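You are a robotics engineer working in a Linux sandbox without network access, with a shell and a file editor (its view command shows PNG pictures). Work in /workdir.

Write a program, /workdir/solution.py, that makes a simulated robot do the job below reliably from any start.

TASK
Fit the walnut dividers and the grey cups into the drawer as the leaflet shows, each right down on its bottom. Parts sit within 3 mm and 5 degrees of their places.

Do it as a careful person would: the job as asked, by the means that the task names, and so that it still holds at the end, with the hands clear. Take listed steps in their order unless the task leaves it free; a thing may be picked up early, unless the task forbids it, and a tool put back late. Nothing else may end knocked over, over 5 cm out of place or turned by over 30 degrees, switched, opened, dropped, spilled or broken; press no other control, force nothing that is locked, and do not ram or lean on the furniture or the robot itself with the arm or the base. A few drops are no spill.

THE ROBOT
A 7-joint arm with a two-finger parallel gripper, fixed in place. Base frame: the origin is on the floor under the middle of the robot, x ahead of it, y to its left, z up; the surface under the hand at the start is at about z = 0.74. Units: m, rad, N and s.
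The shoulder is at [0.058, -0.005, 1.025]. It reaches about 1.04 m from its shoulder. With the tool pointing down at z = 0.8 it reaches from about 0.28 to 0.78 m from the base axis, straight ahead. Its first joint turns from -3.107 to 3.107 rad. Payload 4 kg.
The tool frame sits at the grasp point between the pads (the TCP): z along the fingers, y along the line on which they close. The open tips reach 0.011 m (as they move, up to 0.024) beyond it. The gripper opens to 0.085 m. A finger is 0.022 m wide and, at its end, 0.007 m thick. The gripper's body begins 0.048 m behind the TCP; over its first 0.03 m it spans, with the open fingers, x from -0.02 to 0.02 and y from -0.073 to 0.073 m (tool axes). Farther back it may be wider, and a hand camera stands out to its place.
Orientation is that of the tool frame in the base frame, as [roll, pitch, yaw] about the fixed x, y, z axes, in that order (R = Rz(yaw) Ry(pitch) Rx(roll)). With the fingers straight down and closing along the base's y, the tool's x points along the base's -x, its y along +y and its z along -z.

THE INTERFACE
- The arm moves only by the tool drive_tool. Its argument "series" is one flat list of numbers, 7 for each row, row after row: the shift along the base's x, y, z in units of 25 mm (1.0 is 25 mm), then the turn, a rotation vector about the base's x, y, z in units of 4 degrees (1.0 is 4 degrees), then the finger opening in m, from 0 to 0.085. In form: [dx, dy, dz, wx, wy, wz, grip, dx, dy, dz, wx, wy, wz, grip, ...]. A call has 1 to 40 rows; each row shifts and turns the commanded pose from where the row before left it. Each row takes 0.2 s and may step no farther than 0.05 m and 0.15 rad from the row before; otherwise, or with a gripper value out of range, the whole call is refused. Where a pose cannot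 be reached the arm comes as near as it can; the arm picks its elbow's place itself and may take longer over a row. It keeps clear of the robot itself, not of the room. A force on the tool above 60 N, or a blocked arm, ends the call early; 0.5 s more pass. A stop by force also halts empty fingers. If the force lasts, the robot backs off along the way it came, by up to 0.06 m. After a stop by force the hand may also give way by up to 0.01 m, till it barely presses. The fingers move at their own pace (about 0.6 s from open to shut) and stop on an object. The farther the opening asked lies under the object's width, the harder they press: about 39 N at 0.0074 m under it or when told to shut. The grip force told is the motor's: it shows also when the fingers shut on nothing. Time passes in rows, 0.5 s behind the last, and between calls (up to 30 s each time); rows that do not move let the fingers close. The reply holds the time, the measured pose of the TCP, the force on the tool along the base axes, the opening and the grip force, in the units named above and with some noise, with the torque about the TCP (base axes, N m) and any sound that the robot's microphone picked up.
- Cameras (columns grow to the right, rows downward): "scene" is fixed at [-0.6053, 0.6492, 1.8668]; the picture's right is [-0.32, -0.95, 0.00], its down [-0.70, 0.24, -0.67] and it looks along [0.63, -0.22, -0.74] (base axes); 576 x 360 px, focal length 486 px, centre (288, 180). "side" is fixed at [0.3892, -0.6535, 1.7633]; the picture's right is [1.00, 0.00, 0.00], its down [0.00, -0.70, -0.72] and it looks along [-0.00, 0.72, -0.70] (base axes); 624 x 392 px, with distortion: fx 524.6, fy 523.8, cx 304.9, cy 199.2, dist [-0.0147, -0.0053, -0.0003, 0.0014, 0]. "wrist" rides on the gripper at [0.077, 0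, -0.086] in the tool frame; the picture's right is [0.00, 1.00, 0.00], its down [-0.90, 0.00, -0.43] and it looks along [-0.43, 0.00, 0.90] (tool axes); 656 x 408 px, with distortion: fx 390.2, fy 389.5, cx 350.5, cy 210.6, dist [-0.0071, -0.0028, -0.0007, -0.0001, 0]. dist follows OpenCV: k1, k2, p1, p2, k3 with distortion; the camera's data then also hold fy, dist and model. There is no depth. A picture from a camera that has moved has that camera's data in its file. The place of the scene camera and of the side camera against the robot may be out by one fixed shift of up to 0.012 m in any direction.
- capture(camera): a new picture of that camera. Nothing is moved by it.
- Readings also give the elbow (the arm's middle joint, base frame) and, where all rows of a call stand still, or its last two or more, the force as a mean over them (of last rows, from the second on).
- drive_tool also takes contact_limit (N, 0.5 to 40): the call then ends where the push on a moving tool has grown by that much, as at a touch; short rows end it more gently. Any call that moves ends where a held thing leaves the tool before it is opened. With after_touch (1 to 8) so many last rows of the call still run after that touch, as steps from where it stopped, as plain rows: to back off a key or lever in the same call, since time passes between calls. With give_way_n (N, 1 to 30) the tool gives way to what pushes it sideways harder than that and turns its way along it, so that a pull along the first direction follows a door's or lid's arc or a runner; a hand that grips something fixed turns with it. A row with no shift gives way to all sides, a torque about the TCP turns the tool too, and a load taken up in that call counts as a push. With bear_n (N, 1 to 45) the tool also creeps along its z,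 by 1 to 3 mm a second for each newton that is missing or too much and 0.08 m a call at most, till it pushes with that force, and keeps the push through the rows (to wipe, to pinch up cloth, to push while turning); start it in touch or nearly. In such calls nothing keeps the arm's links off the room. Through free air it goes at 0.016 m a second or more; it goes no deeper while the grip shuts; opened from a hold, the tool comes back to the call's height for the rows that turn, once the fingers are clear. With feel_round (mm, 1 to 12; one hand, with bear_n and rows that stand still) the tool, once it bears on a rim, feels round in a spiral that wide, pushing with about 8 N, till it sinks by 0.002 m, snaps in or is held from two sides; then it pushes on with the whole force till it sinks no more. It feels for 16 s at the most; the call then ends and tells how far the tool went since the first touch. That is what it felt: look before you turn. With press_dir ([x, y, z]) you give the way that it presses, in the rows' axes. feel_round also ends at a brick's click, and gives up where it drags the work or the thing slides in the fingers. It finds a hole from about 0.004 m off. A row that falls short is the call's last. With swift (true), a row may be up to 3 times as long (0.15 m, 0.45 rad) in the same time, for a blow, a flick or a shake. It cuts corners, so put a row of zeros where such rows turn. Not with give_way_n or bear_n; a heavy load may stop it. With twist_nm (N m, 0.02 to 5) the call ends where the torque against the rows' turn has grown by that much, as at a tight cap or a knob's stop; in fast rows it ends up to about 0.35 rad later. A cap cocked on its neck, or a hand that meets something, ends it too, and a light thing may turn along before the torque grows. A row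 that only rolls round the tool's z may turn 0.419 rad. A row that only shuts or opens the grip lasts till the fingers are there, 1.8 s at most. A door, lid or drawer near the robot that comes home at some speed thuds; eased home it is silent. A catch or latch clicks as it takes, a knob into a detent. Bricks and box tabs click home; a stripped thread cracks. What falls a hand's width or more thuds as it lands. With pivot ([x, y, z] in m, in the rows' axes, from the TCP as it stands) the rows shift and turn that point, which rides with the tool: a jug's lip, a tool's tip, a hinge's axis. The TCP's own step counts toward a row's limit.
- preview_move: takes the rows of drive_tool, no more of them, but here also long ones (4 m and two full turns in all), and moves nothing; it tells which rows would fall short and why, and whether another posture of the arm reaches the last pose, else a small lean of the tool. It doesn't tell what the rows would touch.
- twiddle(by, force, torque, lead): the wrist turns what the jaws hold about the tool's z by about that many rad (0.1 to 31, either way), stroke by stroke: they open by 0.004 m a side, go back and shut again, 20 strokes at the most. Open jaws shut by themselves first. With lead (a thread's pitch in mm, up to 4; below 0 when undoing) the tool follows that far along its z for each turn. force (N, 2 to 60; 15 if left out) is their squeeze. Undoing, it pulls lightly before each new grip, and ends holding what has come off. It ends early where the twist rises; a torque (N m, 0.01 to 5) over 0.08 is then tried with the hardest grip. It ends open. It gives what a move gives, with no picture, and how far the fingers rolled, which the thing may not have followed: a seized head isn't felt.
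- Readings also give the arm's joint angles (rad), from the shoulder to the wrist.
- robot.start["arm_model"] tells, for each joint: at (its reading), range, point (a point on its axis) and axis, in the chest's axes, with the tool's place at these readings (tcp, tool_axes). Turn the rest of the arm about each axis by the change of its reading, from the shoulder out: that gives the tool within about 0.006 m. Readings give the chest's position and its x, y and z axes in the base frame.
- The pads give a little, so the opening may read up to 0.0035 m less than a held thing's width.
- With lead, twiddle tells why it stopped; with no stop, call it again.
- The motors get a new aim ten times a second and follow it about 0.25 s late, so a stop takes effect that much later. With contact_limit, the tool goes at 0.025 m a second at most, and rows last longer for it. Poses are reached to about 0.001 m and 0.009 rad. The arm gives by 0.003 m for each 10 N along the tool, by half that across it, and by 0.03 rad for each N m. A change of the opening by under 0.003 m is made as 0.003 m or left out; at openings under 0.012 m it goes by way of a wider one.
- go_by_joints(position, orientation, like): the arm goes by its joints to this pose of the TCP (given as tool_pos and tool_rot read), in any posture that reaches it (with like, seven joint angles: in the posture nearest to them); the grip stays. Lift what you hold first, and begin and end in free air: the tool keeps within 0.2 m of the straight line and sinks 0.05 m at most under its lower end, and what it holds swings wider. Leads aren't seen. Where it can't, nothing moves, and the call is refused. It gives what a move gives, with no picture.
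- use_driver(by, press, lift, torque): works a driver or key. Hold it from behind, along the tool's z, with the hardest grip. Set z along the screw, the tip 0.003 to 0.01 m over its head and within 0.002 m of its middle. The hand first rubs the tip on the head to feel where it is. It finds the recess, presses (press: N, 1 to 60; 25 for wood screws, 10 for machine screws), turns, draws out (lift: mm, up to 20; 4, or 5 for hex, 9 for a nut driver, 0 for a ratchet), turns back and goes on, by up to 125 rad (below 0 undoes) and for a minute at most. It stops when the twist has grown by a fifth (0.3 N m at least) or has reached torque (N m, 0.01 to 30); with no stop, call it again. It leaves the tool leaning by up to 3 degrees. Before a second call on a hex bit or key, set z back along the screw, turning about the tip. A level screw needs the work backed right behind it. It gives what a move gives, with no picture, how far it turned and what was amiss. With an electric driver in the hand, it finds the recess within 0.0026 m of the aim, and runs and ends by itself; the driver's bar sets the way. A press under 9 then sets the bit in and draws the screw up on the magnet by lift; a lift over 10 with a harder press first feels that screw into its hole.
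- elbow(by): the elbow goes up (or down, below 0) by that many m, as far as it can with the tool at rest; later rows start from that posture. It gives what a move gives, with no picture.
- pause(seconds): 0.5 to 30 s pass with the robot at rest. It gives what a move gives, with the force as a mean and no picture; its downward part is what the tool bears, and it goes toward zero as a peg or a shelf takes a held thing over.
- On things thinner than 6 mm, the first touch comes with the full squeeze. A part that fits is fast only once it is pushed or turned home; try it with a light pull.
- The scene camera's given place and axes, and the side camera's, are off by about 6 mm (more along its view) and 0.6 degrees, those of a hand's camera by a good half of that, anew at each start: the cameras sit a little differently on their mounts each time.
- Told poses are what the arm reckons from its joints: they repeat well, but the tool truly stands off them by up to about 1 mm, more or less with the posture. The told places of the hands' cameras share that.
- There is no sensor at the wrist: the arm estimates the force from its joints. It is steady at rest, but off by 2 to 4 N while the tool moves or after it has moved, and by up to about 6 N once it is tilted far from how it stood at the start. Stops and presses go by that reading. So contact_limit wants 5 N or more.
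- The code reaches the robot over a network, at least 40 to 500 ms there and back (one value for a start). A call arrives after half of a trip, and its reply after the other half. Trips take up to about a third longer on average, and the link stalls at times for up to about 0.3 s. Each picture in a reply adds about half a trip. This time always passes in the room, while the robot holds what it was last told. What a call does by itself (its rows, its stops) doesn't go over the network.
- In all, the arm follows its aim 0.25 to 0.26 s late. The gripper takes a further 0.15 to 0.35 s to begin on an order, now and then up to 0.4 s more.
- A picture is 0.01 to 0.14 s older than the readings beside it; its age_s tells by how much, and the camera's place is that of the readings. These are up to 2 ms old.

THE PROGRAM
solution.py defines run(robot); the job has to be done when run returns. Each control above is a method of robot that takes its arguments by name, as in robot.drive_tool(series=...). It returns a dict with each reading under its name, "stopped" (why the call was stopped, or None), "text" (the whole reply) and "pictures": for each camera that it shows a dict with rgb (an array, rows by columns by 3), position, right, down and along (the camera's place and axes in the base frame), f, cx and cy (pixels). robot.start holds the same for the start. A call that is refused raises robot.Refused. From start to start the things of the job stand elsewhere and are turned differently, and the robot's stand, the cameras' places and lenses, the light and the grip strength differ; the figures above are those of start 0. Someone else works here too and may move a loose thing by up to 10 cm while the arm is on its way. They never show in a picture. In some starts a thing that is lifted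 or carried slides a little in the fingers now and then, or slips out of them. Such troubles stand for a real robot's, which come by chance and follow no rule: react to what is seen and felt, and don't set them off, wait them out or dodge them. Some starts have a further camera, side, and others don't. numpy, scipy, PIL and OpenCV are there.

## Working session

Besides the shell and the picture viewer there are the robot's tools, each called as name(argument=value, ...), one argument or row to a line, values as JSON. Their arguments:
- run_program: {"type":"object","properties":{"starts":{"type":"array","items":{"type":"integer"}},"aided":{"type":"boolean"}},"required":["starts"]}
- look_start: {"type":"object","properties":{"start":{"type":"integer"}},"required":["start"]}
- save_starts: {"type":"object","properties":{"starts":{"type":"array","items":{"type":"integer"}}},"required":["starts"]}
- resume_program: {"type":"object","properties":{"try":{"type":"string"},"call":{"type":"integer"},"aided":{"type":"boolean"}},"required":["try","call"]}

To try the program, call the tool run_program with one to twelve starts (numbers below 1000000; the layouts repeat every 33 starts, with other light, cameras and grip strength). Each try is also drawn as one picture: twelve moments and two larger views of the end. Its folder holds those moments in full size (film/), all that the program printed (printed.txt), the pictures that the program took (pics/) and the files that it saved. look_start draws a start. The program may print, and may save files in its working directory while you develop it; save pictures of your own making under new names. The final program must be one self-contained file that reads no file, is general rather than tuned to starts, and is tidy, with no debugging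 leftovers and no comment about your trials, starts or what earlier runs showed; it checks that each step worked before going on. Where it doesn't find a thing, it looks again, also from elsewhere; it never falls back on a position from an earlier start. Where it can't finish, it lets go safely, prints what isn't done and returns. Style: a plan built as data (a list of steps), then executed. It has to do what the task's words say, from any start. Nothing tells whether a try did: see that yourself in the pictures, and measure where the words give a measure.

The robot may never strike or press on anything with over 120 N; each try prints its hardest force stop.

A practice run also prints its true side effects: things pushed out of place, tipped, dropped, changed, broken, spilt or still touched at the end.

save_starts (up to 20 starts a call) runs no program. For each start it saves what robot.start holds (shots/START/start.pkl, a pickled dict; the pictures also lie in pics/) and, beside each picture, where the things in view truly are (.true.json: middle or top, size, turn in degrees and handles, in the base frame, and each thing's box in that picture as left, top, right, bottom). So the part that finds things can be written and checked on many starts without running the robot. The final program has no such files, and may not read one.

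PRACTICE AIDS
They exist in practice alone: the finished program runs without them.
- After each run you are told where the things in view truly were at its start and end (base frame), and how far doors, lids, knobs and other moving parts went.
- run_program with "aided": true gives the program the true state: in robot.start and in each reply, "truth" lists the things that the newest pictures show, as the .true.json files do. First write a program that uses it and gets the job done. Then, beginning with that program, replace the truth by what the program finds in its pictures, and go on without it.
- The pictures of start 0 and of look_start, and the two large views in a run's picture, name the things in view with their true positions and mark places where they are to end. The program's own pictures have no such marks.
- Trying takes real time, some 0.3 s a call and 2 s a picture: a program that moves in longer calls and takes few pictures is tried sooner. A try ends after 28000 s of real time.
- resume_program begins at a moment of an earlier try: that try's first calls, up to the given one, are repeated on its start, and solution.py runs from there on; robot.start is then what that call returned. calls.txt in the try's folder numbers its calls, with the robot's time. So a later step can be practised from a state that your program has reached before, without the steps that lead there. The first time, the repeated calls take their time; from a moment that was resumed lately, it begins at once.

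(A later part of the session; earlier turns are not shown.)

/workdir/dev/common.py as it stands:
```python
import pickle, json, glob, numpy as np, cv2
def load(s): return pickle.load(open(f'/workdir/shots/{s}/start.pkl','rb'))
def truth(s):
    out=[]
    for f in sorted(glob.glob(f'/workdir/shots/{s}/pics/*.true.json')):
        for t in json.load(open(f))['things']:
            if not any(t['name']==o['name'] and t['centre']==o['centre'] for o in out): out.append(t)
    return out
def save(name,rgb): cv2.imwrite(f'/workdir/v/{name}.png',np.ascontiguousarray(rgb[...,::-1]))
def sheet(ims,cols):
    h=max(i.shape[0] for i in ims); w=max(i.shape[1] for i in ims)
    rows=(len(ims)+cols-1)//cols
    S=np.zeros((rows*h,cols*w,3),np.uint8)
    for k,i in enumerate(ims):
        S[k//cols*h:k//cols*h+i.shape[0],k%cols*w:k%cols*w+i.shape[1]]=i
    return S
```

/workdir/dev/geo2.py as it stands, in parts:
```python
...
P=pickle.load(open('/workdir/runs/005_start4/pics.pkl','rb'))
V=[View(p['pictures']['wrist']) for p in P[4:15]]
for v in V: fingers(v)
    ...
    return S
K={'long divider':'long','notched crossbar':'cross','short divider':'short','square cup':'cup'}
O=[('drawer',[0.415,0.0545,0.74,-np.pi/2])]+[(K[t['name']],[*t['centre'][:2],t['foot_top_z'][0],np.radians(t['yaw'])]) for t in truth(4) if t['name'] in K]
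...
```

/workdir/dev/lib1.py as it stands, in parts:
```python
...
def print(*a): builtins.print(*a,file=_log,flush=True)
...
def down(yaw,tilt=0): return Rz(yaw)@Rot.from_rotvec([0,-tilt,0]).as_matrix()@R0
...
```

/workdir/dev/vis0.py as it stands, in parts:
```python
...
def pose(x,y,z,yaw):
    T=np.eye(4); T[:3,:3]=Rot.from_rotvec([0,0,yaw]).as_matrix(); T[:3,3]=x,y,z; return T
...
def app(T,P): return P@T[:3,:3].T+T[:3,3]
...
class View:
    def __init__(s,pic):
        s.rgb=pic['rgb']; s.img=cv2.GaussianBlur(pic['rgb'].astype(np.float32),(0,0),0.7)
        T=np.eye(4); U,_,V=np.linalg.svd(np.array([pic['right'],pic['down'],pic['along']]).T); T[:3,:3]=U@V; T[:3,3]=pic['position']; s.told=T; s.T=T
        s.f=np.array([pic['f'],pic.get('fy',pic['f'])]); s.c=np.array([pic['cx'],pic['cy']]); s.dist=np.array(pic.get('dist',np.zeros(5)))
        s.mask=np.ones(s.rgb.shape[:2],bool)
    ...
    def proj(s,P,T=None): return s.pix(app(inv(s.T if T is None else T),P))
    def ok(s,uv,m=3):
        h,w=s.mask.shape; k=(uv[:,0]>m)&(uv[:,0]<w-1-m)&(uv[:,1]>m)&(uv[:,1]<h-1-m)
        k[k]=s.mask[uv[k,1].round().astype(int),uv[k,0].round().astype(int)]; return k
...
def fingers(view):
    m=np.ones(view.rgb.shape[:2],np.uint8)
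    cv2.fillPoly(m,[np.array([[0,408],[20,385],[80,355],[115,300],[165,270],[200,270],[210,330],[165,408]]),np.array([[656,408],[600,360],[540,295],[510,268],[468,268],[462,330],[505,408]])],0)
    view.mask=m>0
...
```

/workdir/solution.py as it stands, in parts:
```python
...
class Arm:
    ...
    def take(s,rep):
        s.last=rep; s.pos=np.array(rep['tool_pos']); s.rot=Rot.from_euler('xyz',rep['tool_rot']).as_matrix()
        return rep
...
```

```bash
cd /workdir/dev; python3 -c "
import pickle,numpy as np
D=pickle.load(open('../runs/007_start4/D.pkl','rb'))
last=None;lt=None
for t,c,m,_ in D:
    if t!=lt: print('\n'+t,end=': '); lt=t
    if t in 'xyz':
        if last is None or np.abs(m[:3]-last[:3]).max()>.25: print('[%.1f>%.1f,%.1f,%.1f]'%(c['xyz'.index(t)],*m[:3]),end=' ')
    elif t=='w':
        if abs(m[3:]-last[3:]).max()>.03: print('[%.1f>%.2f,%.2f,%.2f]'%(c[5],*m[3:]),end=' ')
    elif t in('ww','w2'): print('[%.2f>%.2f,%.2f,%.2f]'%(c[5],*m[3:]),end=' ')
    elif t=='gw': print('[%.1f,%.1f,%.1f|%.2f]'%(*(m-c)[:3],(m-c)[5]),end=' ')
    else: print('[%.1f,%.1f,%.1f]'%tuple((m-c)[:3]),end=' ')
    last=m
"
```

```text
x: [0.2>0.0,0.1,0.0] [0.6>0.7,0.5,-0.1] [1.6>2.0,0.1,-0.1] [1.8>1.7,0.4,0.3] [2.6>3.0,-0.1,0.0] [3.6>3.7,0.5,0.2] [4.8>4.5,0.1,0.2] [5.4>5.6,0.8,0.4] [6.0>5.8,-0.2,0.4] [6.6>6.9,0.5,0.3] [7.8>7.7,0.9,0.2] [8.0>8.1,-0.2,0.4] 
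y: [0.4>7.6,1.0,0.3] [1.4>8.1,2.3,0.5] [2.6>7.5,3.3,0.2] [3.6>8.2,4.3,0.5] [3.8>8.0,3.6,0.2] [4.2>7.5,4.6,0.3] [4.6>8.4,5.1,0.5] [5.4>8.0,6.0,0.4] [6.4>7.3,6.7,0.2] [7.0>8.5,7.1,0.4] [7.6>7.8,8.1,0.3] 
z: [-0.6>7.9,8.0,-0.6] [-1.5>7.9,8.1,-1.7] [-2.4>7.8,8.0,-2.6] [-3.6>7.7,8.3,-3.7] [-4.5>7.8,8.3,-4.7] [-5.4>7.6,8.1,-5.7] [-6.6>7.9,8.3,-6.7] [-7.5>7.8,8.3,-7.7] [-8.4>8.1,8.1,-8.7] 
w: [0.4>-0.06,-0.00,0.29] [0.9>-0.06,-0.00,0.80] [1.4>-0.06,-0.00,1.32] [1.9>-0.06,-0.00,1.78] [2.4>-0.06,-0.00,2.29] [2.9>-0.06,-0.00,2.81] 
ud: [-0.6,0.3,-0.1] [0.0,0.3,0.4] [-0.4,0.2,-0.1] [0.2,0.1,-0.0] [-0.8,0.1,-0.3] [0.0,-0.0,-0.0] [-0.4,0.1,0.3] [0.1,0.3,-0.1] [-0.6,0.2,-0.0] [0.1,0.2,0.4] [-0.5,0.2,-0.3] [0.1,0.2,0.1] [-0.3,0.1,0.5] [0.3,0.1,0.6] [-0.4,0.3,0.1] [-0.1,0.2,0.3] 
ww: [1.00>-0.06,-0.00,0.69] [3.00>-0.06,-0.00,2.81] [1.00>-0.06,-0.00,0.69] [3.00>-0.06,-0.00,2.81] [1.00>-0.06,-0.00,0.69] [3.00>-0.06,-0.00,2.81] [1.00>-0.00,-0.00,0.92] [3.00>0.00,0.00,2.69] [1.00>-0.06,-0.00,0.80] [3.00>0.00,0.00,2.69] [1.00>-0.06,-0.00,0.80] [3.00>-0.05,-0.12,2.87] [1.00>-0.06,-0.00,0.97] [3.00>-0.06,-0.06,2.46] [1.00>0.00,0.00,0.97] [3.00>-0.05,-0.12,2.52] 
w2: [1.00>-0.06,-0.00,0.97] [3.05>-0.11,-0.12,2.81] [1.05>0.00,-0.11,0.92] [3.10>-0.11,-0.12,2.81] [1.10>-0.06,-0.06,0.69] [3.15>-0.11,-0.06,2.81] [1.15>-0.06,-0.12,0.97] [3.20>-0.17,-0.06,2.81] [1.20>-0.06,-0.11,0.80] [3.25>-0.17,-0.18,3.09] [1.25>-0.11,-0.17,1.20] [3.30>-0.17,-0.23,2.98] [1.30>-0.11,-0.17,1.09] [3.35>-0.11,-0.17,3.04] [1.35>-0.17,-0.17,1.09] [3.40>-0.17,-0.18,2.92] [1.40>-0.11,-0.17,1.20] [3.45>-0.11,-0.17,3.09] [1.45>-0.11,-0.17,1.38] [3.50>-0.11,-0.17,3.09] [1.50>-0.11,-0.17,1.38] [3.55>-0.11,-0.18,3.21] [1.55>-0.11,-0.17,1.38] [3.60>-0.11,-0.18,3.38] [1.60>-0.11,-0.17,1.38] [3.65>-0.11,-0.18,3.21] [1.65>-0.11,-0.17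,1.49] [3.70>-0.11,-0.18,3.38] [1.70>-0.11,-0.23,1.49] [3.75>-0.11,-0.18,3.38] 
cl: [-0.1,0.1,0.4] [0.1,0.4,0.4] [0.1,0.4,0.3] [0.0,0.3,0.3] [-0.1,0.4,0.2] [0.0,0.2,0.3] [0.1,0.2,0.2] [0.1,0.3,0.1] [-0.3,0.3,-0.0] [0.0,0.4,-0.0] [-0.1,0.3,0.1] [-0.2,0.1,0.1] [-0.3,0.2,-0.3] [0.0,0.2,-0.0] [-0.1,0.1,-0.1] 
gw: [-0.1,-0.1,-0.0|-0.47] [-0.1,-0.3,-0.0|-0.05] [-0.1,-0.5,-0.0|-0.15] [-0.8,0.2,-0.1|-0.25] [-0.8,-0.1,-0.0|-0.35] [0.2,0.2,-0.0|-0.45] [0.2,0.0,-0.0|-0.04] [0.2,-0.3,-0.1|-0.14] [-0.4,0.6,-0.1|-0.24] [-0.4,0.3,0.1|-0.34] 
r: [-0.5,0.7,-0.5] [0.0,-0.1,0.1] [-0.3,0.4,0.2] [-0.1,0.3,-0.1] [0.1,-0.3,0.7] [-0.3,-0.3,0.2] [-0.0,0.8,0.7] [0.0,0.4,-0.1] [0.0,-0.0,-0.1] [-0.5,0.6,0.3] [-0.3,-0.3,-0.3] [0.1,-0.0,0.5] [-0.5,0.6,-0.3] [-0.3,0.5,0.7] [-0.2,0.4,-0.3] [0.5,0.4,0.3] [-0.6,0.2,0.2] [0.5,0.8,-0.0] [0.4,0.9,0.3] [-0.1,0.7,-0.1] [-0.5,0.2,0.3] [0.2,0.5,0.8] [-0.1,0.9,0.1] [0.1,0.3,0.0] [-0.3,0.3,-0.2] [-0.2,0.7,0.1] [0.2,0.4,-0.2] [-0.1,0.3,0.2] [-0.5,-0.1,0.2] [-0.3,0.5,0.3] 
```

```bash
cd /workdir/dev; cat > leafchk.py <<'E'
from common import *
from vis0 import *
np.set_printoptions(precision=2,suppress=True,linewidth=200)
ref=load(28)['pictures']['scene']['rgb']
quad=np.float32([[338,15],[495,60],[438,188],[300,128]])
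H0=cv2.getPerspectiveTransform(quad,np.float32([[0,0],[420,0],[420,300],[0,300]]))
tpl=cv2.warpPerspective(ref,H0,(420,300),flags=cv2.INTER_CUBIC)
sift=cv2.SIFT_create(contrastThreshold=0.02); k0,d0=sift.detectAndCompute(cv2.cvtColor(tpl,cv2.COLOR_RGB2GRAY),None)
out=[]
for s in range(33):
    best=(0,None)
    for c in ('scene','side'):
        im=cv2.resize(load(s)['pictures'][c]['rgb'],None,fx=2.5,fy=2.5,interpolation=cv2.INTER_CUBIC)
        k,d=sift.detectAndCompute(cv2.cvtColor(im,cv2.COLOR_RGB2GRAY),None)
        m=[a for a,b in cv2.BFMatcher().knnMatch(d0,d,k=2) if a.distance<.85*b.distance]
        if len(m)<8: continue
        H,inl=cv2.findHomography(np.float32([k[a.trainIdx].pt for a in m]),np.float32([k0[a.queryIdx].pt for a in m]),cv2.RANSAC,4)
        if H is not None and inl.sum()>best[0]: best=(inl.sum(),cv2.warpPerspective(im,H,(420,300),flags=cv2.INTER_CUBIC))
    im=cv2.resize(best[1][195:295,295:420],None,fx=1.4,fy=1.4) if best[0] else np.zeros((140,175,3),np.uint8); cv2.putText(im,str(s),(2,14),0,.5,(255,0,0),1); out.append(im)
save('a',sheet(out,9))
C={}
for s in range(33):
    T=truth(s); d=[t for t in T if 'grooved' in t['name']]
    if not d: continue
    D=pose(*d[0]['centre'][:2],.74,np.radians(d[0]['yaw']))
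    v=View(load(s)['pictures']['wrist']); fingers(v)
    def add(n,P):
        uv=v.proj(np.array(P)); k=v.ok(uv)
        if k.sum()>3:
            c=np.median(v.img[uv[k,1].astype(int),uv[k,0].astype(int)],0); C.setdefault(n,[]).append([np.log(c[0]/c[1]),np.log(c[1]/c[2]),c[1]])
    u=np.linspace(-1,1,30)[:,None]
    add('floor',app(D,u*[.12,0,0]+[0,0,.008])); add('wall',app(D,u*[.18,0,0]+[0,.105,.068])); add('front',app(D,u*[0,.1,0]+[.207,0,.092])); add('table',app(D,u*[.1,0,0]+[0,-.16,0]))
    for t in T:
        if 'cup' in t['name']: add('cup',u*[.01,0,0]+[*t['centre'][:2],.795])
for n,c in C.items(): print(n,len(c),*np.percentile(c,[0,15,50,85,100],axis=0).T)
E
python3 leafchk.py
```

```text
floor 28 [-0.05 -0.03 -0.    0.02  0.05] [-0.06 -0.02 -0.    0.02  0.03] [200.24 214.21 232.01 251.04 254.71]
wall 28 [-0.    0.02  0.05  0.08  0.12] [0.04 0.1  0.13 0.16 0.2 ] [148.06 193.16 214.52 229.59 234.75]
front 25 [0.18 0.22 0.28 0.33 0.33] [0.17 0.21 0.26 0.31 0.37] [101.93 119.   132.6  145.45 151.15]
table 12 [-0.09 -0.05 -0.03  0.    0.01] [-0.06 -0.06 -0.03  0.    0.02] [154.97 163.76 173.12 180.57 189.72]
cup 9 [-0.11 -0.1  -0.06 -0.03  0.03] [-0.21 -0.16 -0.08 -0.04 -0.01] [11.4  18.51 37.62 48.31 59.13]
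```

View /workdir/v/a.png

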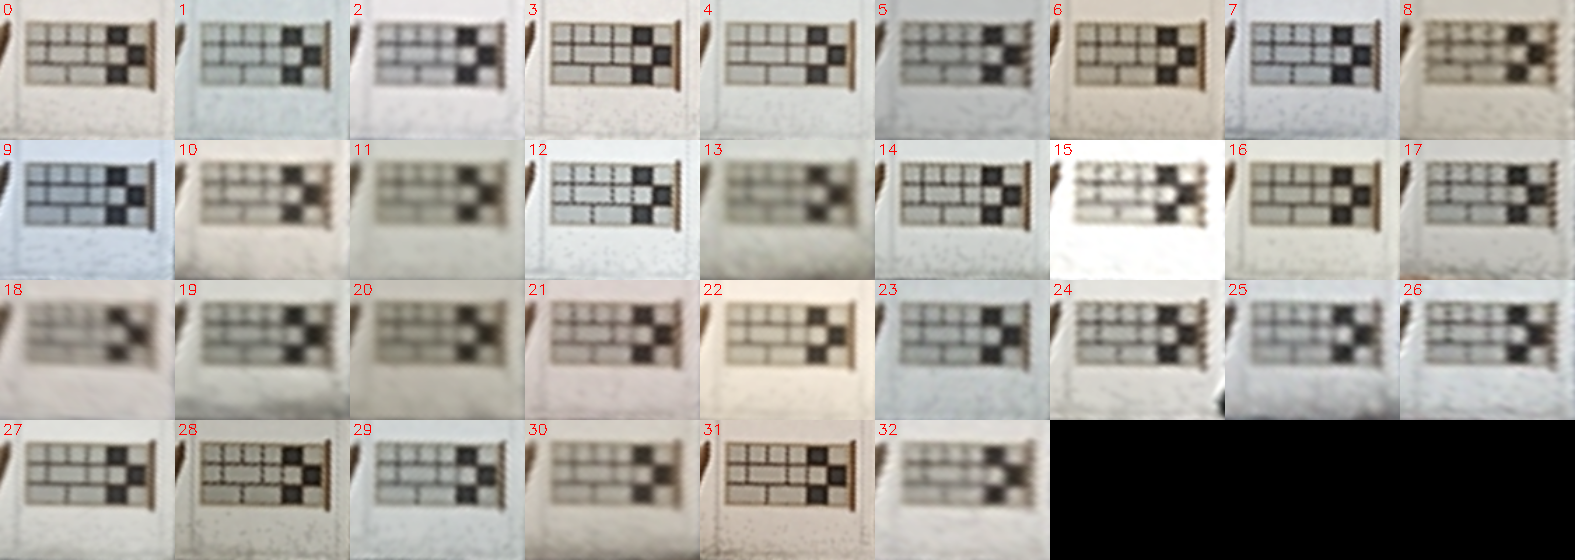

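```bash
mkdir -p /workdir/src; cd /workdir/src; cat > p1_model.py <<'E'
"""Fits the walnut dividers and the grey cups into the drawer, as the leaflet shows.

Poses are 4 x 4 matrices in the base frame. The drawer's frame lies on the table under the middle
of its hollow, with x toward the walnut front. A part's frame lies in the middle of its bottom,
with x along its length and y across the two faces that the fingers take.
"""
from collections import namedtuple

import cv2
import numpy as np
from numpy.linalg import inv, norm
from scipy.optimize import least_squares
from scipy.spatial import cKDTree
from scipy.spatial.transform import Rotation

MM = 0.001
DEG = np.pi / 180

# ---------------------------------------------------------------------------------- the plan

Step = namedtuple("Step", "panel kind x y turn")    # place in the drawer: mm, mm, degrees

PLAN = [
    Step(2, "long divider", 0, 34.5, 0),
    Step(2, "long divider", 0, -34.5, 0),
    Step(3, "crossbar", 132, 0, 90),
    Step(3, "crossbar", 66, 0, 90),
    Step(4, "short divider", 0, 0, 90),
    Step(4, "short divider", -132, 0, 90),
    Step(4, "short divider", -66, -69, 90),
    Step(5, "short divider", 0, 69, 90),
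    Step(5, "short divider", -66, 69, 90),
    Step(5, "short divider", -132, 69, 90),
    Step(6, "cup", 165, 0, 0),
    Step(6, "cup", 99, 69, 90),
    Step(6, "cup", 99, -69, 90),
]


# ------------------------------------------------------------------------------------- poses

def pose(x=0.0, y=0.0, z=0.0, yaw=0.0):
    return twist([x, y, z, 0, 0, yaw])


def twist(six):
    """The pose with this shift and this rotation vector."""
    T = np.eye(4)
    T[:3, :3] = Rotation.from_rotvec(six[3:]).as_matrix()
    T[:3, 3] = six[:3]
    return T


def untwist(T):
    return np.r_[T[:3, 3], Rotation.from_matrix(T[:3, :3]).as_rotvec()]


def pitched(angle):
    return twist([0, 0, 0, 0, angle, 0])


def raised(T, height):
    return pose(z=height) @ T


def carry(T, points):
    return np.asarray(points, float) @ T[:3, :3].T + T[:3, 3]


def yaw_of(T):
    return np.arctan2(T[1, 0], T[0, 0])


def wrap(angle, period=2 * np.pi):
    return (angle + period / 2) % period - period / 2


def lattice(*axes):
    """All combinations of the given coordinates, one point a row."""
    return np.stack(np.meshgrid(*axes, indexing="ij"), -1).reshape(-1, len(axes))


# ------------------------------------------------------------------------------------ shapes

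class Solid:
    """A body of boxes less cut-outs, each given as x0, x1, y0, y1, z0, z1 in mm."""

    def __init__(self, boxes, cuts=()):
        boxes, cuts = (np.array(b, float).reshape(-1, 3, 2) * MM for b in (boxes, cuts))
        self.bounds = np.c_[boxes[:, :, 0].min(0), boxes[:, :, 1].max(0)]
        planes = [np.unique(np.concatenate([boxes, cuts])[:, k].round(7)) for k in range(3)]
        middles = lattice(*[(p[1:] + p[:-1]) / 2 for p in planes])[:, None]
        within = [((middles > b[..., 0]) & (middles < b[..., 1])).all(2).any(1) for b in (boxes, cuts)]
        filled = (within[0] & ~within[1]).reshape([len(p) - 1 for p in planes])
        self.edges = np.array(list(self._edges(filled, planes)))
        self.boxes = np.array(list(self._boxes(filled, planes)))

    @staticmethod
    def _edges(filled, planes):
        """Grid lines with one or three filled cells round them."""
        for k in range(3):
            i, j = [a for a in range(3) if a != k]
            cells = np.pad(filled, 1).astype(int).transpose(i, j, k)
            around = [cells[:-1, :-1], cells[1:, :-1], cells[:-1, 1:], cells[1:, 1:]]
            pattern = sum(c << n for n, c in enumerate(around)) * (sum(around) % 2)
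            for a, b in np.argwhere(pattern.any(2)):
                changes = np.flatnonzero(np.diff(pattern[a, b]))
                for first, last in zip(changes, changes[1:]):
                    if pattern[a, b, first + 1]:
                        edge = np.zeros((2, 3))
                        edge[:, i], edge[:, j], edge[:, k] = planes[i][a], planes[j][b], planes[k][[first, last]]
                        yield edge

    @staticmethod
    def _boxes(filled, planes):
        """Large boxes that together cover the filled cells."""
        left = filled.copy()
        while left.any():
            low = np.argwhere(left)[0]
            high = low + 1
            for k in (2, 1, 0):
                step = np.eye(3, dtype=int)[k]
                while high[k] < filled.shape[k] and filled[tuple(map(slice, low, high + step))].all():
                    high += step
            left[tuple(map(slice, low, high))] = False
            yield [planes[k][[low[k], high[k]]] for k in range(3)]

    def edge_points(self, spacing):
        """Points on the edges, with their edge's direction and number."""
        spans = self.edges[:, 1] - self.edges[:, 0]
        counts = np.maximum(1, norm(spans, axis=1) // spacing).astype(int)
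        edge = np.repeat(np.arange(len(counts)), counts)
        share = np.concatenate([(np.arange(n) + 0.5) / n for n in counts])[:, None]
        return self.edges[edge, 0] + share * spans[edge], spans[edge] / norm(spans[edge], axis=1)[:, None], edge

    def hides(self, eye, points):
        rays = points - eye
        rays[abs(rays) < 1e-9] = 1e-9
        ends = 1 - 0.2 * MM / norm(rays, axis=1)
        hidden = np.zeros(len(points), bool)
        for box in self.boxes:
            low, high = (box[:, 0] - eye) / rays, (box[:, 1] - eye) / rays
            enter, leave = np.minimum(low, high).max(1), np.maximum(low, high).min(1)
            hidden |= (enter < leave) & (leave > 0) & (enter < ends)
        return hidden

    def distance(self, points):
        """From the nearest of the points to the body."""
        outside = np.maximum(self.boxes[:, :, 0] - points[:, None], points[:, None] - self.boxes[:, :, 1])
        return norm(np.maximum(outside, 0), axis=2).min()


TABLE_Z = 0.74
FLOOR, WALL, FRONT = 8 * MM, 68 * MM, 92 * MM       # heights on the drawer
PLATE = 44 * MM                                     # height of a divider
DRAWER = Solid(
    [(-207, 207, -111, 111, 0, 68), (207, 226, -124, 124, 0, 92)],
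    [(-195, 195, -99, 99, 8, 69)]
    + [(x - 3.5, x + 3.5, -102, 102, 8, 69) for x in (-132, -66, 0, 66, 132)]
    + [(-198, 198, y - 5.1, y + 5.1, 8, 69) for y in (-34.5, 34.5)])

# turns: the turns about z, in degrees, that leave the part looking the same
Kind = namedtuple("Kind", "solid turns")
KINDS = {
    "long divider": Kind(Solid(
        [(-197.5, 197.5, -4.5, 4.5, 0, 44)],
        [(x - 3.5, x + 3.5, -5, 5, 22, 45) for x in (66, 132)]
        + [(x - 3.5, x + 3.5, y, y + 4, -1, 45) for x in (-132, -66, 0) for y in (-5.5, 1.5)]), (0,)),
    "crossbar": Kind(Solid(
        [(-101, 101, -3, 3, 0, 44)],
        [(x - 5.1, x + 5.1, -4, 4, -1, 22) for x in (-34.5, 34.5)]), (0, 180)),
    "short divider": Kind(Solid([(-32.3, 32.3, -3, 3, 0, 44)]), (0, 180)),
    "cup": Kind(Solid([(-28.4, 28.4, -28.4, 28.4, 0, 58)], [(-26, 26, -26, 26, 3, 59)]), (0, 90, 180, 270)),
}

SHOULDER = np.array([0.06, 0.0, 1.025])
WRIST_TO_TCP = 0.3095
FINGERS_DOWN = pitched(np.pi)
WIDE_OPEN = 0.085


def tip_reach(opening):
    """How far the finger tips stand out beyond the TCP."""
    return np.interp(opening, [0, 0.02, 0.04, 0.057, 0.07, 0.085], [24, 23.5, 22, 19, 16, 11]) * MM


def finger_boxes(opening):
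    """Boxes round the pad, the link and the knuckle of each finger, in the tool frame."""
    y, z = opening / 2 / MM, tip_reach(opening) / MM
    one = np.array([(-11, 11, y, y + 7, z - 38, z), (-9, 9, y, y + 13, z - 50, z - 8),
                    (-14, 14, y, y + 22, z - 62, z - 44), (-14, 14, y + 15, y + 38, z - 80, z - 47)])
    other = one[:, [0, 1, 3, 2, 4, 5]] * (1, 1, -1, -1, 1, 1)
    return np.r_[one, other].reshape(-1, 3, 2) * MM
E
cat > p2_vision.py <<'E'


# ---------------------------------------------------------------------------------- pictures

def ramp(values, low, high):
    return np.clip((values - low) / (high - low), 0, 1).astype(np.float32)


class View:
    """A picture with its camera. For the hand camera, the fingers are masked out."""

    def __init__(self, picture, mount=np.eye(4), tool=None, opening=None):
        self.image = cv2.GaussianBlur(np.asarray(picture["rgb"], np.float32), (0, 0), 0.7)
        self.told = np.eye(4)
        self.told[:3, :3] = Rotation.from_matrix(np.c_[picture["right"], picture["down"], picture["along"]]).as_matrix()
        self.told[:3, 3] = picture["position"]
        self.camera = self.told @ mount
        self.focal = np.array([picture["f"], picture.get("fy", picture["f"])])
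        self.centre = np.array([picture["cx"], picture["cy"]]) - 0.5
        self.lens = np.asarray(picture.get("dist", np.zeros(5)), float)
        self.tool, self.opening = tool, opening
        self.free = np.ones(self.image.shape[:2], np.uint8)
        if tool is not None:
            for box in finger_boxes(opening):
                outline = cv2.convexHull(self.project(carry(tool, lattice(*box))).round().astype(np.int32))
                cv2.fillConvexPoly(self.free, outline, 0)
        self.free = cv2.erode(self.free, np.ones((9, 9), np.uint8), borderValue=0)

    def project(self, points):
        seen = carry(inv(self.camera), points)
        x, y = np.clip(seen[:, :2] / np.maximum(seen[:, 2:], MM), -2, 2).T
        k1, k2, p1, p2, k3 = self.lens
        r = np.minimum(x * x + y * y, 2)
        bend = 1 + r * (k1 + r * (k2 + r * k3))
        return self.centre + self.focal * np.c_[x * bend + 2 * p1 * x * y + p2 * (r + 2 * x * x),
                                                y * bend + 2 * p2 * x * y + p1 * (r + 2 * y * y)]

    def shows(self, points, bodies=()):
        """Which of the points are in the picture, behind neither a finger nor one of the bodies."""
        shown = self.read(self.free, points) > 0
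        for solid, T in bodies:
            shown[shown] = ~solid.hides(carry(inv(T), self.camera[:3, 3]), carry(inv(T), points[shown]))
        return shown

    def read(self, layer, points):
        pixels = np.clip(self.project(points).round().astype(int), 0, np.array(layer.shape[1::-1]) - 1)
        return layer[pixels[:, 1], pixels[:, 0]]

    def layer(self, name):
        """How much each pixel looks like walnut, pale wood or the dark inside of a cup: 0 to 1."""
        logs = np.log(self.image + 6)
        red, yellow, light = logs[..., 0] - logs[..., 1], logs[..., 1] - logs[..., 2], self.image[..., 1]
        grey = (abs(red) < 0.12) & (abs(yellow) < 0.1) & (light > 90)
        if grey.mean() > 0.05:
            red, yellow = red - np.median(red[grey]), yellow - np.median(yellow[grey])
            light = light / np.percentile(light[grey], 30)
        else:
            light = light / 160
        walnut = ramp(red - 0.45 * yellow, 0.05, 0.13) * ramp(yellow, 0.0, 0.08)
        if name == "walnut":
            return walnut
        if name == "walnut top":
            return walnut * ramp(light, -0.6, 0.8)
        if name == "pale":
            return ramp(yellow, 0.04, 0.12) * ramp(red, -0.04, 0.0) * (1 - walnut)
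        return ramp(light, 0.75, 0.3) * ramp(red, 0.16, 0.08) * ramp(yellow, 0.2, 0.1)

    def edge_offsets(self, pixels, normals, reach):
        """How far along its normal the nearest clear edge is from each pixel, and its contrast."""
        steps = np.arange(-reach - 1, reach + 1.25, 0.5)
        profile = 0
        for aside in (-1.5, 0, 1.5):
            at = (pixels + aside * normals[:, ::-1] * (1, -1))[:, None] + steps[:, None] * normals[:, None]
            profile = profile + cv2.remap(self.image, at.astype(np.float32), None, cv2.INTER_CUBIC,
                                          borderMode=cv2.BORDER_REPLICATE) / 3
        slope = norm(profile[:, 2:] - profile[:, :-2], axis=2)
        before, here, after, steps = slope[:, :-2], slope[:, 1:-1], slope[:, 2:], steps[2:-2]
        peaks = here * ((here >= before) & (here > after))
        best = np.arange(len(pixels)), (np.sqrt(peaks) * np.exp(-(steps / reach) ** 2)).argmax(1)
        fine = 0.25 * (before - after)[best] / np.minimum((before - 2 * here + after)[best], -1e-6)
        return steps[best[1]] + np.clip(fine, -0.5, 0.5), peaks[best]


# ---------------------------------------------------------------- fitting shapes to pictures

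Fit = namedtuple("Fit", "pose match count information")


def outline(view, solid, T, others=()):
    """The visible edge points of a body, with their pixels, normals and edge numbers."""
    nearest = norm(carry(T, solid.edges.reshape(-1, 3)) - view.camera[:3, 3], axis=1).min()
    points, along, edge = solid.edge_points(max(nearest * 4 / view.focal[0], 1.5 * MM))
    shown = view.shows(carry(T, points), [(solid, T), *others])
    points, along, edge = points[shown], along[shown], edge[shown]
    pixels = view.project(carry(T, points))
    ahead = view.project(carry(T, points + along * MM)) - pixels
    normals = ahead[:, ::-1] * (-1, 1) / np.maximum(norm(ahead, axis=1), 1e-9)[:, None]
    alone = norm(ahead, axis=1) > 0.15
    a, b = cKDTree(pixels).query_pairs(3.5, output_type="ndarray").T
    crowded = (edge[a] != edge[b]) & (abs(((pixels[a] - pixels[b]) * normals[a]).sum(1)) > 0.7)
    alone[a[crowded]] = alone[b[crowded]] = False
    return points[alone], pixels[alone], normals[alone], edge[alone]


def fit(views, solid, guess, doubt, others=(), reaches=(6, 4, 3, 2, 2), start=None, pivot=np.eye(4)):
    """Moves a body till its edges lie on the pictures' edges.

    doubt: how far the guess may be off along and about the axes of the body's pivot, in mm and degrees.
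    The match is the share of the visible edge points that have an edge of the picture on them.
    """
    prior = np.diag((np.array(doubt) * np.repeat([MM, DEG], 3)) ** -2.0)
    placed = lambda six: guess @ pivot @ twist(six) @ inv(pivot)
    six = np.zeros(6) if start is None else untwist(inv(guess @ pivot) @ start @ pivot)
    match, count, information = 0.0, 0, np.zeros((6, 6))
    for reach in reaches:
        slopes, gaps, weights, edges = [], [], [], []
        for number, view in enumerate(views):
            points, pixels, normals, edge = outline(view, solid, placed(six), others)
            if len(points):
                gap, contrast = view.edge_offsets(pixels, normals, reach)
                moved = [view.project(carry(placed(six + d), points)) for d in 1e-5 * np.eye(6)]
                slopes.append(np.stack([((m - pixels) * normals).sum(1) / 1e-5 for m in moved], 1))
                gaps.append(gap)
                weights.append(ramp(contrast, 2.5, 9))
                edges.append(edge + number * len(solid.edges))
        if not slopes:
            return Fit(guess, 0.0, 0, information)
        slopes, gaps, weights, edges = map(np.concatenate, (slopes, gaps, weights, edges))
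        weights_px = weights / (0.3 ** 2 + 0.08 ** 2 * np.bincount(edges)[edges])
        step = np.zeros(6)
        for width in np.array([1.5, 1, 0.7, 0.5, 0.5, 0.5]) * reach / 1.5:
            trust = weights_px / (1 + ((gaps - slopes @ step) / width) ** 2) ** 2
            information = (slopes.T * trust) @ slopes
            step = np.linalg.solve(information + prior, (slopes.T * trust) @ gaps - prior @ six)
        six = six + step
        match, count = np.mean((abs(gaps - slopes @ step) < 1) & (weights > 0.15)), len(gaps)
    return Fit(placed(six), match, count, information)


def calibrate(views, fits):
    """The camera's true seat on the hand and the drawer's pose, from the drawer seen from several sides."""
    def misfit(x):
        drawer = fits[0].pose @ twist(x[6:])
        terms = [x[:6] / np.repeat([5 * MM, 0.5 * DEG], 3), drawer[2, :2] / (0.05 * DEG),
                 [(drawer[2, 3] - TABLE_Z) / (2 * MM)]]
        for view, found in zip(views, fits):
            in_camera = inv(view.camera) @ found.pose
            own = inv(found.information + np.eye(6))
            move = np.stack([untwist(in_camera @ twist(d) @ inv(in_camera)) / 1e-6 for d in 1e-6 * np.eye(6)], 1)
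            spread = move @ own @ move.T + np.diag(np.repeat([0.3 * MM, 0.03 * DEG], 3) ** 2)
            error = untwist(inv(view.told @ twist(x[:6])) @ drawer @ inv(in_camera))
            terms.append(np.linalg.solve(np.linalg.cholesky(spread), error))
        return np.concatenate(terms)

    x = least_squares(misfit, np.zeros(12), x_scale=MM, loss="soft_l1", f_scale=2).x
    return twist(x[:6]), fits[0].pose @ twist(x[6:])


# ----------------------------------------------------------------------- searching the table

class Plan:
    """A map of the table from above, on which several views are laid over each other."""

    def __init__(self, views, frame, xs, ys, cell):
        self.views, self.frame, self.cell = views, frame, cell
        self.xs, self.ys = np.arange(*xs, cell), np.arange(*ys, cell)

    def agreed(self, name, height, bodies=(), least=2):
        """The lowest value that any view has of each point at this height; 0 where too few views show it."""
        points = carry(self.frame, lattice(self.xs, self.ys, [height]))
        lowest, counts = np.ones(len(points), np.float32), np.zeros(len(points), int)
        for view in self.views:
            shown = view.shows(points, bodies)
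            lowest[shown] = np.minimum(lowest[shown], view.read(view.layer(name), points[shown]))
            counts += shown
        return (lowest * (counts >= least)).reshape(len(self.xs), len(self.ys))

    def score(self, layer, patches, yaw):
        """At each cell, the weighted sum of the layer's means over patches (weight, boxes in mm)."""
        half = int(max(np.hypot(*np.abs(np.reshape(b, (2, 2))).max(1)) for _, boxes in patches for b in boxes)
                   * MM / self.cell) + 1
        offsets = np.arange(-half, half + 1) * self.cell / MM
        x, y = carry(pose(yaw=-yaw), lattice(offsets, offsets, [0])).T[:2]
        soft = self.cell / MM
        kernel = 0
        for weight, boxes in patches:
            cover = sum(ramp(np.minimum.reduce([x - x0, x1 - x, y - y0, y1 - y]), -soft / 2, soft / 2)
                        for x0, x1, y0, y1 in boxes)
            kernel = kernel + weight * cover / cover.sum()
        return cv2.filter2D(layer, -1, kernel.reshape(len(offsets), -1), borderType=cv2.BORDER_CONSTANT)

    def peaks(self, terms, yaws, least, apart):
        """Score and pose of the places where the (layer, patches) terms add up best."""
        best, turn = np.full((len(self.xs), len(self.ys)), -9, np.float32), 0
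        for yaw in yaws:
            total = sum(self.score(layer, patches, yaw) for layer, patches in terms)
            best, turn = np.maximum(best, total), np.where(total > best, yaw, turn)
        found = []
        while best.max() > least and len(found) < 16:
            i, j = np.unravel_index(best.argmax(), best.shape)
            found.append((best[i, j], self.frame @ pose(self.xs[i], self.ys[j], 0, turn[i, j])))
            best[np.hypot(self.xs[:, None] - self.xs[i], self.ys - self.ys[j]) < apart] = -9
        return found


def frame_boxes(x, y, width):
    """The four sides of a rectangle's border, from its inner half-sizes."""
    return [(-x, x, y, y + width), (-x, x, -y - width, -y), (x, x + width, -y, y), (-x - width, -x, -y, y)]


def spot_drawer(views):
    """Score and rough pose of the best match for a pale rim with a walnut front, or None."""
    plan = Plan(views, pose(z=TABLE_Z), (-0.3, 1.0), (-0.9, 0.9), 5 * MM)
    rim = [(1, frame_boxes(195, 99, 12)), (-1, [(-140, 140, -45, 45)]), (-0.5, frame_boxes(213, 117, 10))]
    front = [(0.7, [(207, 226, -120, 120)]), (-0.3, [(232, 245, -120, 120)])]
    terms = [(plan.agreed("pale", WALL, least=1), rim), (plan.agreed("walnut", FRONT - 5 * MM, least=1), front)]
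    found = plan.peaks(terms, np.arange(0, 360, 3) * DEG, 0.5, 2.0)
    return found[0] if found else None
E
cd ../dev; cat > build.py <<'E'
import sys,glob
src=''.join(open(f).read() for f in sorted(glob.glob('/workdir/src/p[0-9]_*.py')))
open('/workdir/dev/sol.py','w').write(src)
if len(sys.argv)>1:
    extra=''.join(open('/workdir/dev/'+f).read() for f in sys.argv[1:] if f!='final')
    open('/workdir/solution.py','w').write(src+extra)
E
cat >> common.py <<'E'
np.set_printoptions(precision=2,suppress=True,linewidth=200)
def draw(view,items,k=1.5,mask=False):
    import sol
    im=np.clip(view.image,0,255).astype(np.uint8)
    if mask: im[view.free==0,1]=im[view.free==0,1]//2+100
    im=cv2.resize(im,None,fx=k,fy=k,interpolation=cv2.INTER_CUBIC)
    for i,(so,T) in enumerate(items):
        for u in sol.outline(view,so,T,items[:i]+items[i+1:])[1]: cv2.circle(im,tuple(np.round(((u+.5)*k-.5)*16).astype(int)),10,(0,0,255),-1,cv2.LINE_AA,4)
    return im
E
python3 build.py; cat > t1.py <<'E'
from common import *
from sol import *
import time
o=''
for s in range(33):
    st=load(s); d=[t for t in truth(s) if 'grooved' in t['name']]
    o+='\n%d'%s
    for cams in (['scene'],['side'],['scene','side']):
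        r=spot_drawer([View(st['pictures'][c]) for c in cams])
        if r is None: o+=' | none'; continue
        if d: e=untwist(inv(pose(*d[0]['centre'][:2],.74,d[0]['yaw']*DEG)@pose(-.0095))@r[1]); o+=' | %.2f %d %d %d'%(r[0],e[0]/MM,e[1]/MM,e[5]/DEG)
        else: o+=' | %.2f at %s %d'%(r[0],r[1][:2,3],yaw_of(r[1])/DEG)
print(o)
P=pickle.load(open('/workdir/runs/006_start4/pics.pkl','rb')); ims=[]
for p in [P[i] for i in (0,2,4,6)]:
    T=np.eye(4); T[:3,3],T[:3,:3]=p['pose']
    v=View(p['pictures']['wrist'],twist(np.array([5.6,.6,.5,-1.6,-1.6,4.6])*MM),T,p['last']['opening']); ims.append(draw(v,[],.7,True)[140:])
save('a',sheet(ims,2))
E
time python3 t1.py
```

```text
0 | 1.16 8 -2 3 | 1.20 51 -37 0 | 1.10 15 -9 0
1 | 1.24 17 -5 0 | 1.25 25 -19 0 | 1.20 17 -5 0
2 | 1.34 29 -4 0 | 1.01 64 -14 -3 | 1.30 29 -4 0
3 | 1.11 66 -9 -3 | 1.24 6 -5 3 | 1.23 6 -5 0
4 | 1.33 -10 5 0 | 1.16 54 -4 0 | 1.10 -5 0 0
5 | 1.31 at [ 0.35 -0.28] -135 | 1.25 at [ 0.35 -0.29] -135 | 1.31 at [ 0.35 -0.28] -135
6 | 1.38 12 1 0 | 0.71 93 -44 84 | 0.67 72 -44 84
7 | 1.23 29 -19 0 | 1.42 0 -14 0 | 1.27 0 -9 0
8 | 1.18 19 -4 0 | 1.19 14 -19 -3 | 1.16 14 -19 0
9 | 1.03 64 -9 0 | 1.06 -5 -14 0 | 0.92 0 -9 0
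10 | 1.38 -20 5 0 | 1.22 24 -49 0 | 0.95 -15 -4 0
11 | 1.27 9 -9 2 | 0.91 24 0 0 | 0.81 9 0 0
12 | 1.18 49 -24 0 | 1.17 9 -14 0 | 1.07 9 -9 0
13 | 1.31 2 -1 0 | 1.35 -8 2 0 | 1.36 -8 2 0
14 | 1.32 8 -2 0 | 1.32 -8 -12 0 | 1.11 -8 -5 0
15 | 1.31 13 -26 0 | 1.17 41 -19 0 | 1.13 16 -22 0
16 | 1.22 at [0.35 0.4 ] -45 | 1.29 at [0.34 0.39] -45 | 1.26 at [0.34 0.4 ] -45
17 | 1.02 5 1 0 | 1.09 -8 -19 0 | 1.22 -8 -19 0
18 | 1.37 -5 15 0 | 0.86 -15 -9 0 | 0.52 -15 10 2
19 | 1.06 19 10 0 | 1.21 4 10 0 | 1.21 9 10 0
20 | 1.33 -10 -14 0 | 1.32 -10 -29 0 | 1.40 -10 -14 0
21 | 1.19 44 5 0 | 1.20 -5 0 0 | 1.15 0 5 0
22 | 1.19 37 -15 0 | 1.19 -8 -12 0 | 1.05 -4 -8 0
23 | 1.30 at [0.33 0.37] -45 | 1.06 at [0.35 0.36] -45 | 1.30 at [0.33 0.38] -45
24 | 1.16 -18 -8 0 | 1.17 5 -19 3 | 0.88 -11 -22 0
25 | 1.25 -15 0 0 | 0.96 -5 -34 0 | 1.17 -10 0 0
26 | 1.08 0 -19 0 | 1.13 64 -44 0 | 1.12 0 -19 0
27 | 1.01 61 -19 0 | 1.09 44 -30 0 | 1.08 44 -16 0
28 | 1.21 37 -37 0 | 1.11 86 -37 0 | 1.18 37 -37 0
29 | 1.10 14 -39 0 | 1.08 14 0 0 | 1.02 9 -19 2
30 | 1.05 68 -26 -3 | 1.33 -1 -19 0 | 1.00 5 -19 0
31 | 1.19 39 -14 0 | 1.11 59 -29 0 | 1.20 39 -14 0
32 | 1.11 -9 -6 0 | 1.11 -2 -13 0 | 1.23 -9 -13 0
real	1m56.399s
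user	2m9.450s
sys	0m1.077s
```

View /workdir/v/a.png

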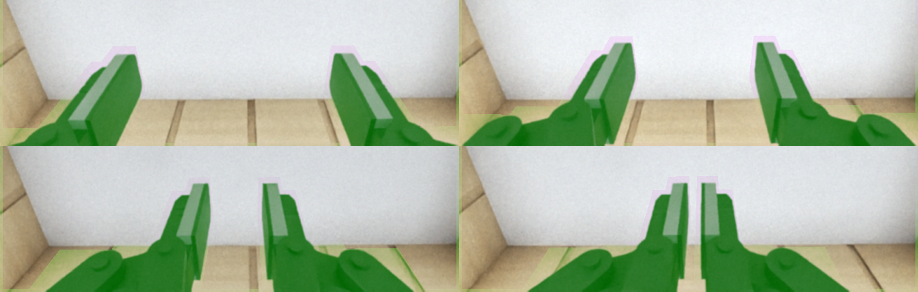

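```bash
cd /workdir/src; sed -i 's/^FINGERS_DOWN = pitched(np.pi)/FINGERS_DOWN = twist([0, 0, 0, np.pi, 0, 0])         # the camera is on the side of +x/' p1_model.py
sed -i 's/^class Plan:/class Chart:/; s/plan = Plan(/chart = Chart(/; s/plan\.agreed/chart.agreed/g; s/plan\.peaks/chart.peaks/' p2_vision.py
cat > p3_arm.py <<'E'


# ----------------------------------------------------------------------------------- the arm

class Trouble(Exception):
    """A step did not work."""


def azimuth(T):
    return np.arctan2(*(T[:2, 3] - SHOULDER[:2])[::-1])


def heading(T):
    """The tool's turn about the vertical, whatever its lean."""
    _, _, z, w = Rotation.from_matrix((T @ inv(FINGERS_DOWN))[:3, :3]).as_quat()
    return 2 * np.arctan2(z, w)


def roll(T):
    """About what the last joint reads at this pose."""
    return wrap(heading(T) - azimuth(T))


def stretch(T):
    """From the shoulder to the wrist at this pose of the tool."""
    return norm(carry(T, [0, 0, -WRIST_TO_TCP]) - SHOULDER)


def leaned(T, about, angle):
    """The pose turned about a point, so that the wrist comes toward the robot."""
    side = azimuth(pose(*about))
    return pose(*about, side) @ pitched(-angle) @ inv(pose(*about, side)) @ T


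def within_reach(T, about, limit=0.72):
    """The pose, leaned about a point no more than the arm's length asks for."""
    options = [leaned(T, about, angle) for angle in np.arange(0, 60, 0.5) * DEG]
    return next((o for o in options if stretch(o) <= limit), min(options, key=stretch))


def between(a, b, share):
    T = np.eye(4)
    T[:3, :3] = twist(untwist(b @ inv(a)) * share)[:3, :3] @ a[:3, :3]
    T[:3, 3] = a[:3, 3] + share * (b[:3, 3] - a[:3, 3])
    return T


def difference(a, b):
    """The shift and the turn, in the base's axes, that lead from pose a to pose b."""
    return np.r_[b[:3, 3] - a[:3, 3], untwist(b @ inv(a))[3:]]


def rows_for(a, b, step):
    change = difference(a, b)
    return int(np.ceil(max(norm(change[:3]) / step, norm(change[3:]) / 0.13, 1e-6)))


class Arm:
    """Moves the tool to poses, and keeps track of the pose that the arm was last told."""

    def __init__(self, robot):
        self.robot = robot
        self.read(robot.start)
        self.aim, self.grip = self.tool, WIDE_OPEN
        self.mount = np.eye(4)
        self.camera_on_tool = inv(self.tool) @ View(robot.start["pictures"]["wrist"]).told

    def read(self, reply):
        self.tool = pose(*reply["tool_pos"])
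        self.tool[:3, :3] = Rotation.from_euler("xyz", reply["tool_rot"]).as_matrix()
        self.force, self.torque = np.array(reply["wrist_force"]), np.array(reply["torque"])
        self.opening, self.joints = reply["opening"], reply["joint angles"]
        self.stopped = reply["stopped"]

    def drive(self, poses, **options):
        """One row for each pose. Tells whether all of them ran."""
        for first in range(0, len(poses), 40):
            series = []
            for T in poses[first:first + 40]:
                series += [*(difference(self.aim, T) / np.repeat([25 * MM, 4 * DEG], 3)), self.grip]
                self.aim = T
            self.read(self.robot.drive_tool(series=[float(v) for v in series], **options))
            if self.stopped:
                self.aim = self.tool
                return False
        return True

    def line(self, target, step=0.025, rest=0, **options):
        count = rows_for(self.aim, target, step)
        return self.drive([between(self.aim, target, (n + 1) / count) for n in range(count)] + [target] * rest,
                          **options)

    def set_grip(self, opening):
        self.grip = opening
        self.drive([self.aim] * 2)

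    def travel(self, target, height=0.0, step=0.04):
        """Rises to the height, swings round the robot without winding up the wrist, and comes down."""
        if norm(difference(self.aim, self.tool)[:3]) > 2 * MM or norm(difference(self.aim, self.tool)[3:]) > DEG:
            self.aim = self.tool
        ends = [raised(T, max(0, height - T[2, 3])) for T in (self.aim, target)]
        ends = [T if stretch(T) < 0.728 else within_reach(T, T[:3, 3], 0.728) for T in ends]
        rolls = [self.joints[6] + wrap(roll(ends[0]) - self.joints[6]), roll(ends[1])]
        polar = np.array([[azimuth(T), norm(T[:2, 3] - SHOULDER[:2]), T[2, 3], r] for T, r in zip(ends, rolls)])
        leans = [pose(yaw=-heading(T)) @ T for T in ends]
        fine = [between(self.aim, ends[0], s) for s in np.linspace(0, 1, 20)]
        for share in np.linspace(0, 1, 200):
            side, radius, z, turn = polar[0] + share * (polar[1] - polar[0])
            T = pose(yaw=side + turn) @ between(*leans, share)
            T[:3, 3] = SHOULDER[0] + radius * np.cos(side), SHOULDER[1] + radius * np.sin(side), z
            fine.append(T)
        fine += [between(ends[1], target, s) for s in np.linspace(0, 1, 20)]
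        changes = np.array([difference(a, b) for a, b in zip(fine, fine[1:])])
        way = np.r_[0, np.cumsum(np.maximum(norm(changes[:, :3], axis=1) / step, norm(changes[:, 3:], axis=1) / 0.14))]
        count = int(way[-1]) + 3
        speeds = np.minimum.reduce([np.ones(count), np.arange(1, count + 1) / 3, np.arange(count, 0, -1) / 3])
        marks = np.interp(np.cumsum(speeds) / speeds.sum() * way[-1], way, np.arange(len(fine)))
        poses = [between(fine[int(m)], fine[min(int(m) + 1, len(fine) - 1)], m % 1) for m in marks[:-1]]
        if not self.drive(poses + [target] * 2):
            raise Trouble(f"the arm was stopped on its way: {self.stopped}")

    def viewpoint(self, point, distance, facing, tilt):
        """The tool's pose for a picture of the point, with the camera on the side of `facing`."""
        T = pose(yaw=facing) @ pitched(-tilt) @ FINGERS_DOWN
        T[:3, 3] = point - carry(T @ self.camera_on_tool, distance * np.array([0, -np.sin(8 * DEG), np.cos(8 * DEG)]))
        return within_reach(T, point, 0.70)

    def look(self):
        return View(self.robot.capture(camera="wrist")["pictures"]["wrist"], self.mount, self.tool, self.opening)
E
cat > p4_job.py <<'E'


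# ----------------------------------------------------------------------------------- the job

HIGH = 1.05             # a height of the TCP that clears everything on the table
STRAIGHT_DOWN = 17 * DEG    # the tool's tilt at which the camera looks straight down


class Job:
    def __init__(self, robot):
        self.robot, self.arm = robot, Arm(robot)
        self.drawer = None

    def look_at(self, frame, x, y, distance, facing=90, tilt=STRAIGHT_DOWN):
        """A picture of the point x, y of a frame on the table."""
        point = carry(frame, [x, y, 0.05])
        self.arm.travel(self.arm.viewpoint(point, distance, yaw_of(frame) + facing * DEG, tilt))
        return self.arm.look()

    def find_drawer(self):
        rough = spot_drawer([View(self.robot.start["pictures"]["scene"])])[1]
        view = self.look_at(rough, 0, 0, 0.42)
        self.arm.read(self.robot.elbow(by=0.3))
        rough = spot_drawer([view])[1]
        first = fit([view], DRAWER, rough, (10, 10, 5, 0.5, 0.5, 3), reaches=(10, 8, 6, 4, 3, 2))
        views, fits = [view], [first]
        for x, y, facing in [(0.1, 0, 180), (0.1, 0, 90), (-0.1, 0, 90), (-0.1, 0, 0)]:
            views.append(self.look_at(first.pose, x, y, 0.24, facing, 0))
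            fits.append(fit(views[-1:], DRAWER, first.pose, (8, 8, 5, 0.5, 0.5, 1), reaches=(16, 12, 8, 6, 4, 3, 2, 2)))
        self.arm.mount, self.drawer = calibrate(views, fits)
        note("calib", [(round(f.match, 2), f.count) for f in fits], untwist(self.arm.mount) / MM, untwist(self.drawer) / MM)
        return self.look_at(self.drawer, -0.1, 0, 0.40)

    def sweep(self):
        spots = [(-0.32, -0.06), (-0.52, -0.06), (-0.52, 0.18), (-0.36, 0.18), (-0.2, 0.18), (0, 0.18), (0.2, 0.18),
                 (0.38, 0.18), (0.42, -0.06), (0.26, -0.06)]
        return [self.look_at(self.drawer, x, y, 0.40) for x, y in spots]


def run(robot):
    job = Job(robot)
    job.find_drawer()
    job.sweep()
E
cd ../dev; cat > rec.py <<'E'


# ---- development only
import pickle as _pk, os as _os, time as _time, traceback as _tb
np.set_printoptions(precision=2, suppress=True, linewidth=220)
_log = open("log.txt", "w"); _rec = []; _pics = [0]
def note(*a):
    print("#%d p%d" % (len(_rec), _pics[0]), *[round(float(x), 2) if isinstance(x, (float, np.floating)) else x for x in a], file=_log, flush=True)
class _Recorder:
    def __init__(s, r): s.r = r; s.start = r.start; s.Refused = r.Refused
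    def __getattr__(s, n):
        def call(**k):
            rep = getattr(s.r, n)(**k); keep = dict(rep)
            if rep.get("pictures"):
                _pics[0] += 1
                keep["pictures"] = {c: {**p, "rgb": cv2.imencode(".png", np.asarray(p["rgb"], np.uint8))[1]} for c, p in rep["pictures"].items()}
            _rec.append((n, k, keep))
            if rep.get("stopped") or "sound" in rep["text"] or "hear" in rep["text"]: note("  !!", n, rep["stopped"], [l for l in rep["text"].split("\n") if "sound" in l or "hear" in l])
            return rep
        return call
_run = run
def run(robot):
    t = _time.time()
    try: _run(_Recorder(robot))
    except BaseException: note(_tb.format_exc()); raise
    finally:
        note("real", _time.time() - t, "cpu", _time.process_time())
        _pk.dump((robot.start, _rec), open("rec.pkl", "wb"))
E
cat >> common.py <<'E'
def record(run):
    d=glob.glob('/workdir/runs/%03d_*'%run)[0] if isinstance(run,int) else run
    st,rec=pickle.load(open(d+'/rec.pkl','rb'))
    return st,rec
def views(run,mount=np.eye(4),only=None):
    import sol
    from scipy.spatial.transform import Rotation
    st,rec=record(run); last=st; out=[]
    for i,(n,k,rep) in enumerate(rec):
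        if 'tool_pos' in rep: last=rep
        if rep.get('pictures'):
            if only is not None and len(out)+1 not in only: out.append(None); continue
            c,p=list(rep['pictures'].items())[0]; p={**p,'rgb':cv2.imdecode(p['rgb'],1)}
            T=sol.pose(*last['tool_pos']); T[:3,:3]=Rotation.from_euler('xyz',last['tool_rot']).as_matrix()
            v=sol.View(p,mount,T,last['opening']) if c=='wrist' else sol.View(p); v.rgb=p['rgb']; v.call=i+1; v.truth=rep.get('truth'); out.append(v)
    return out
E
python3 build.py rec.py
```

```text
(no output)
```

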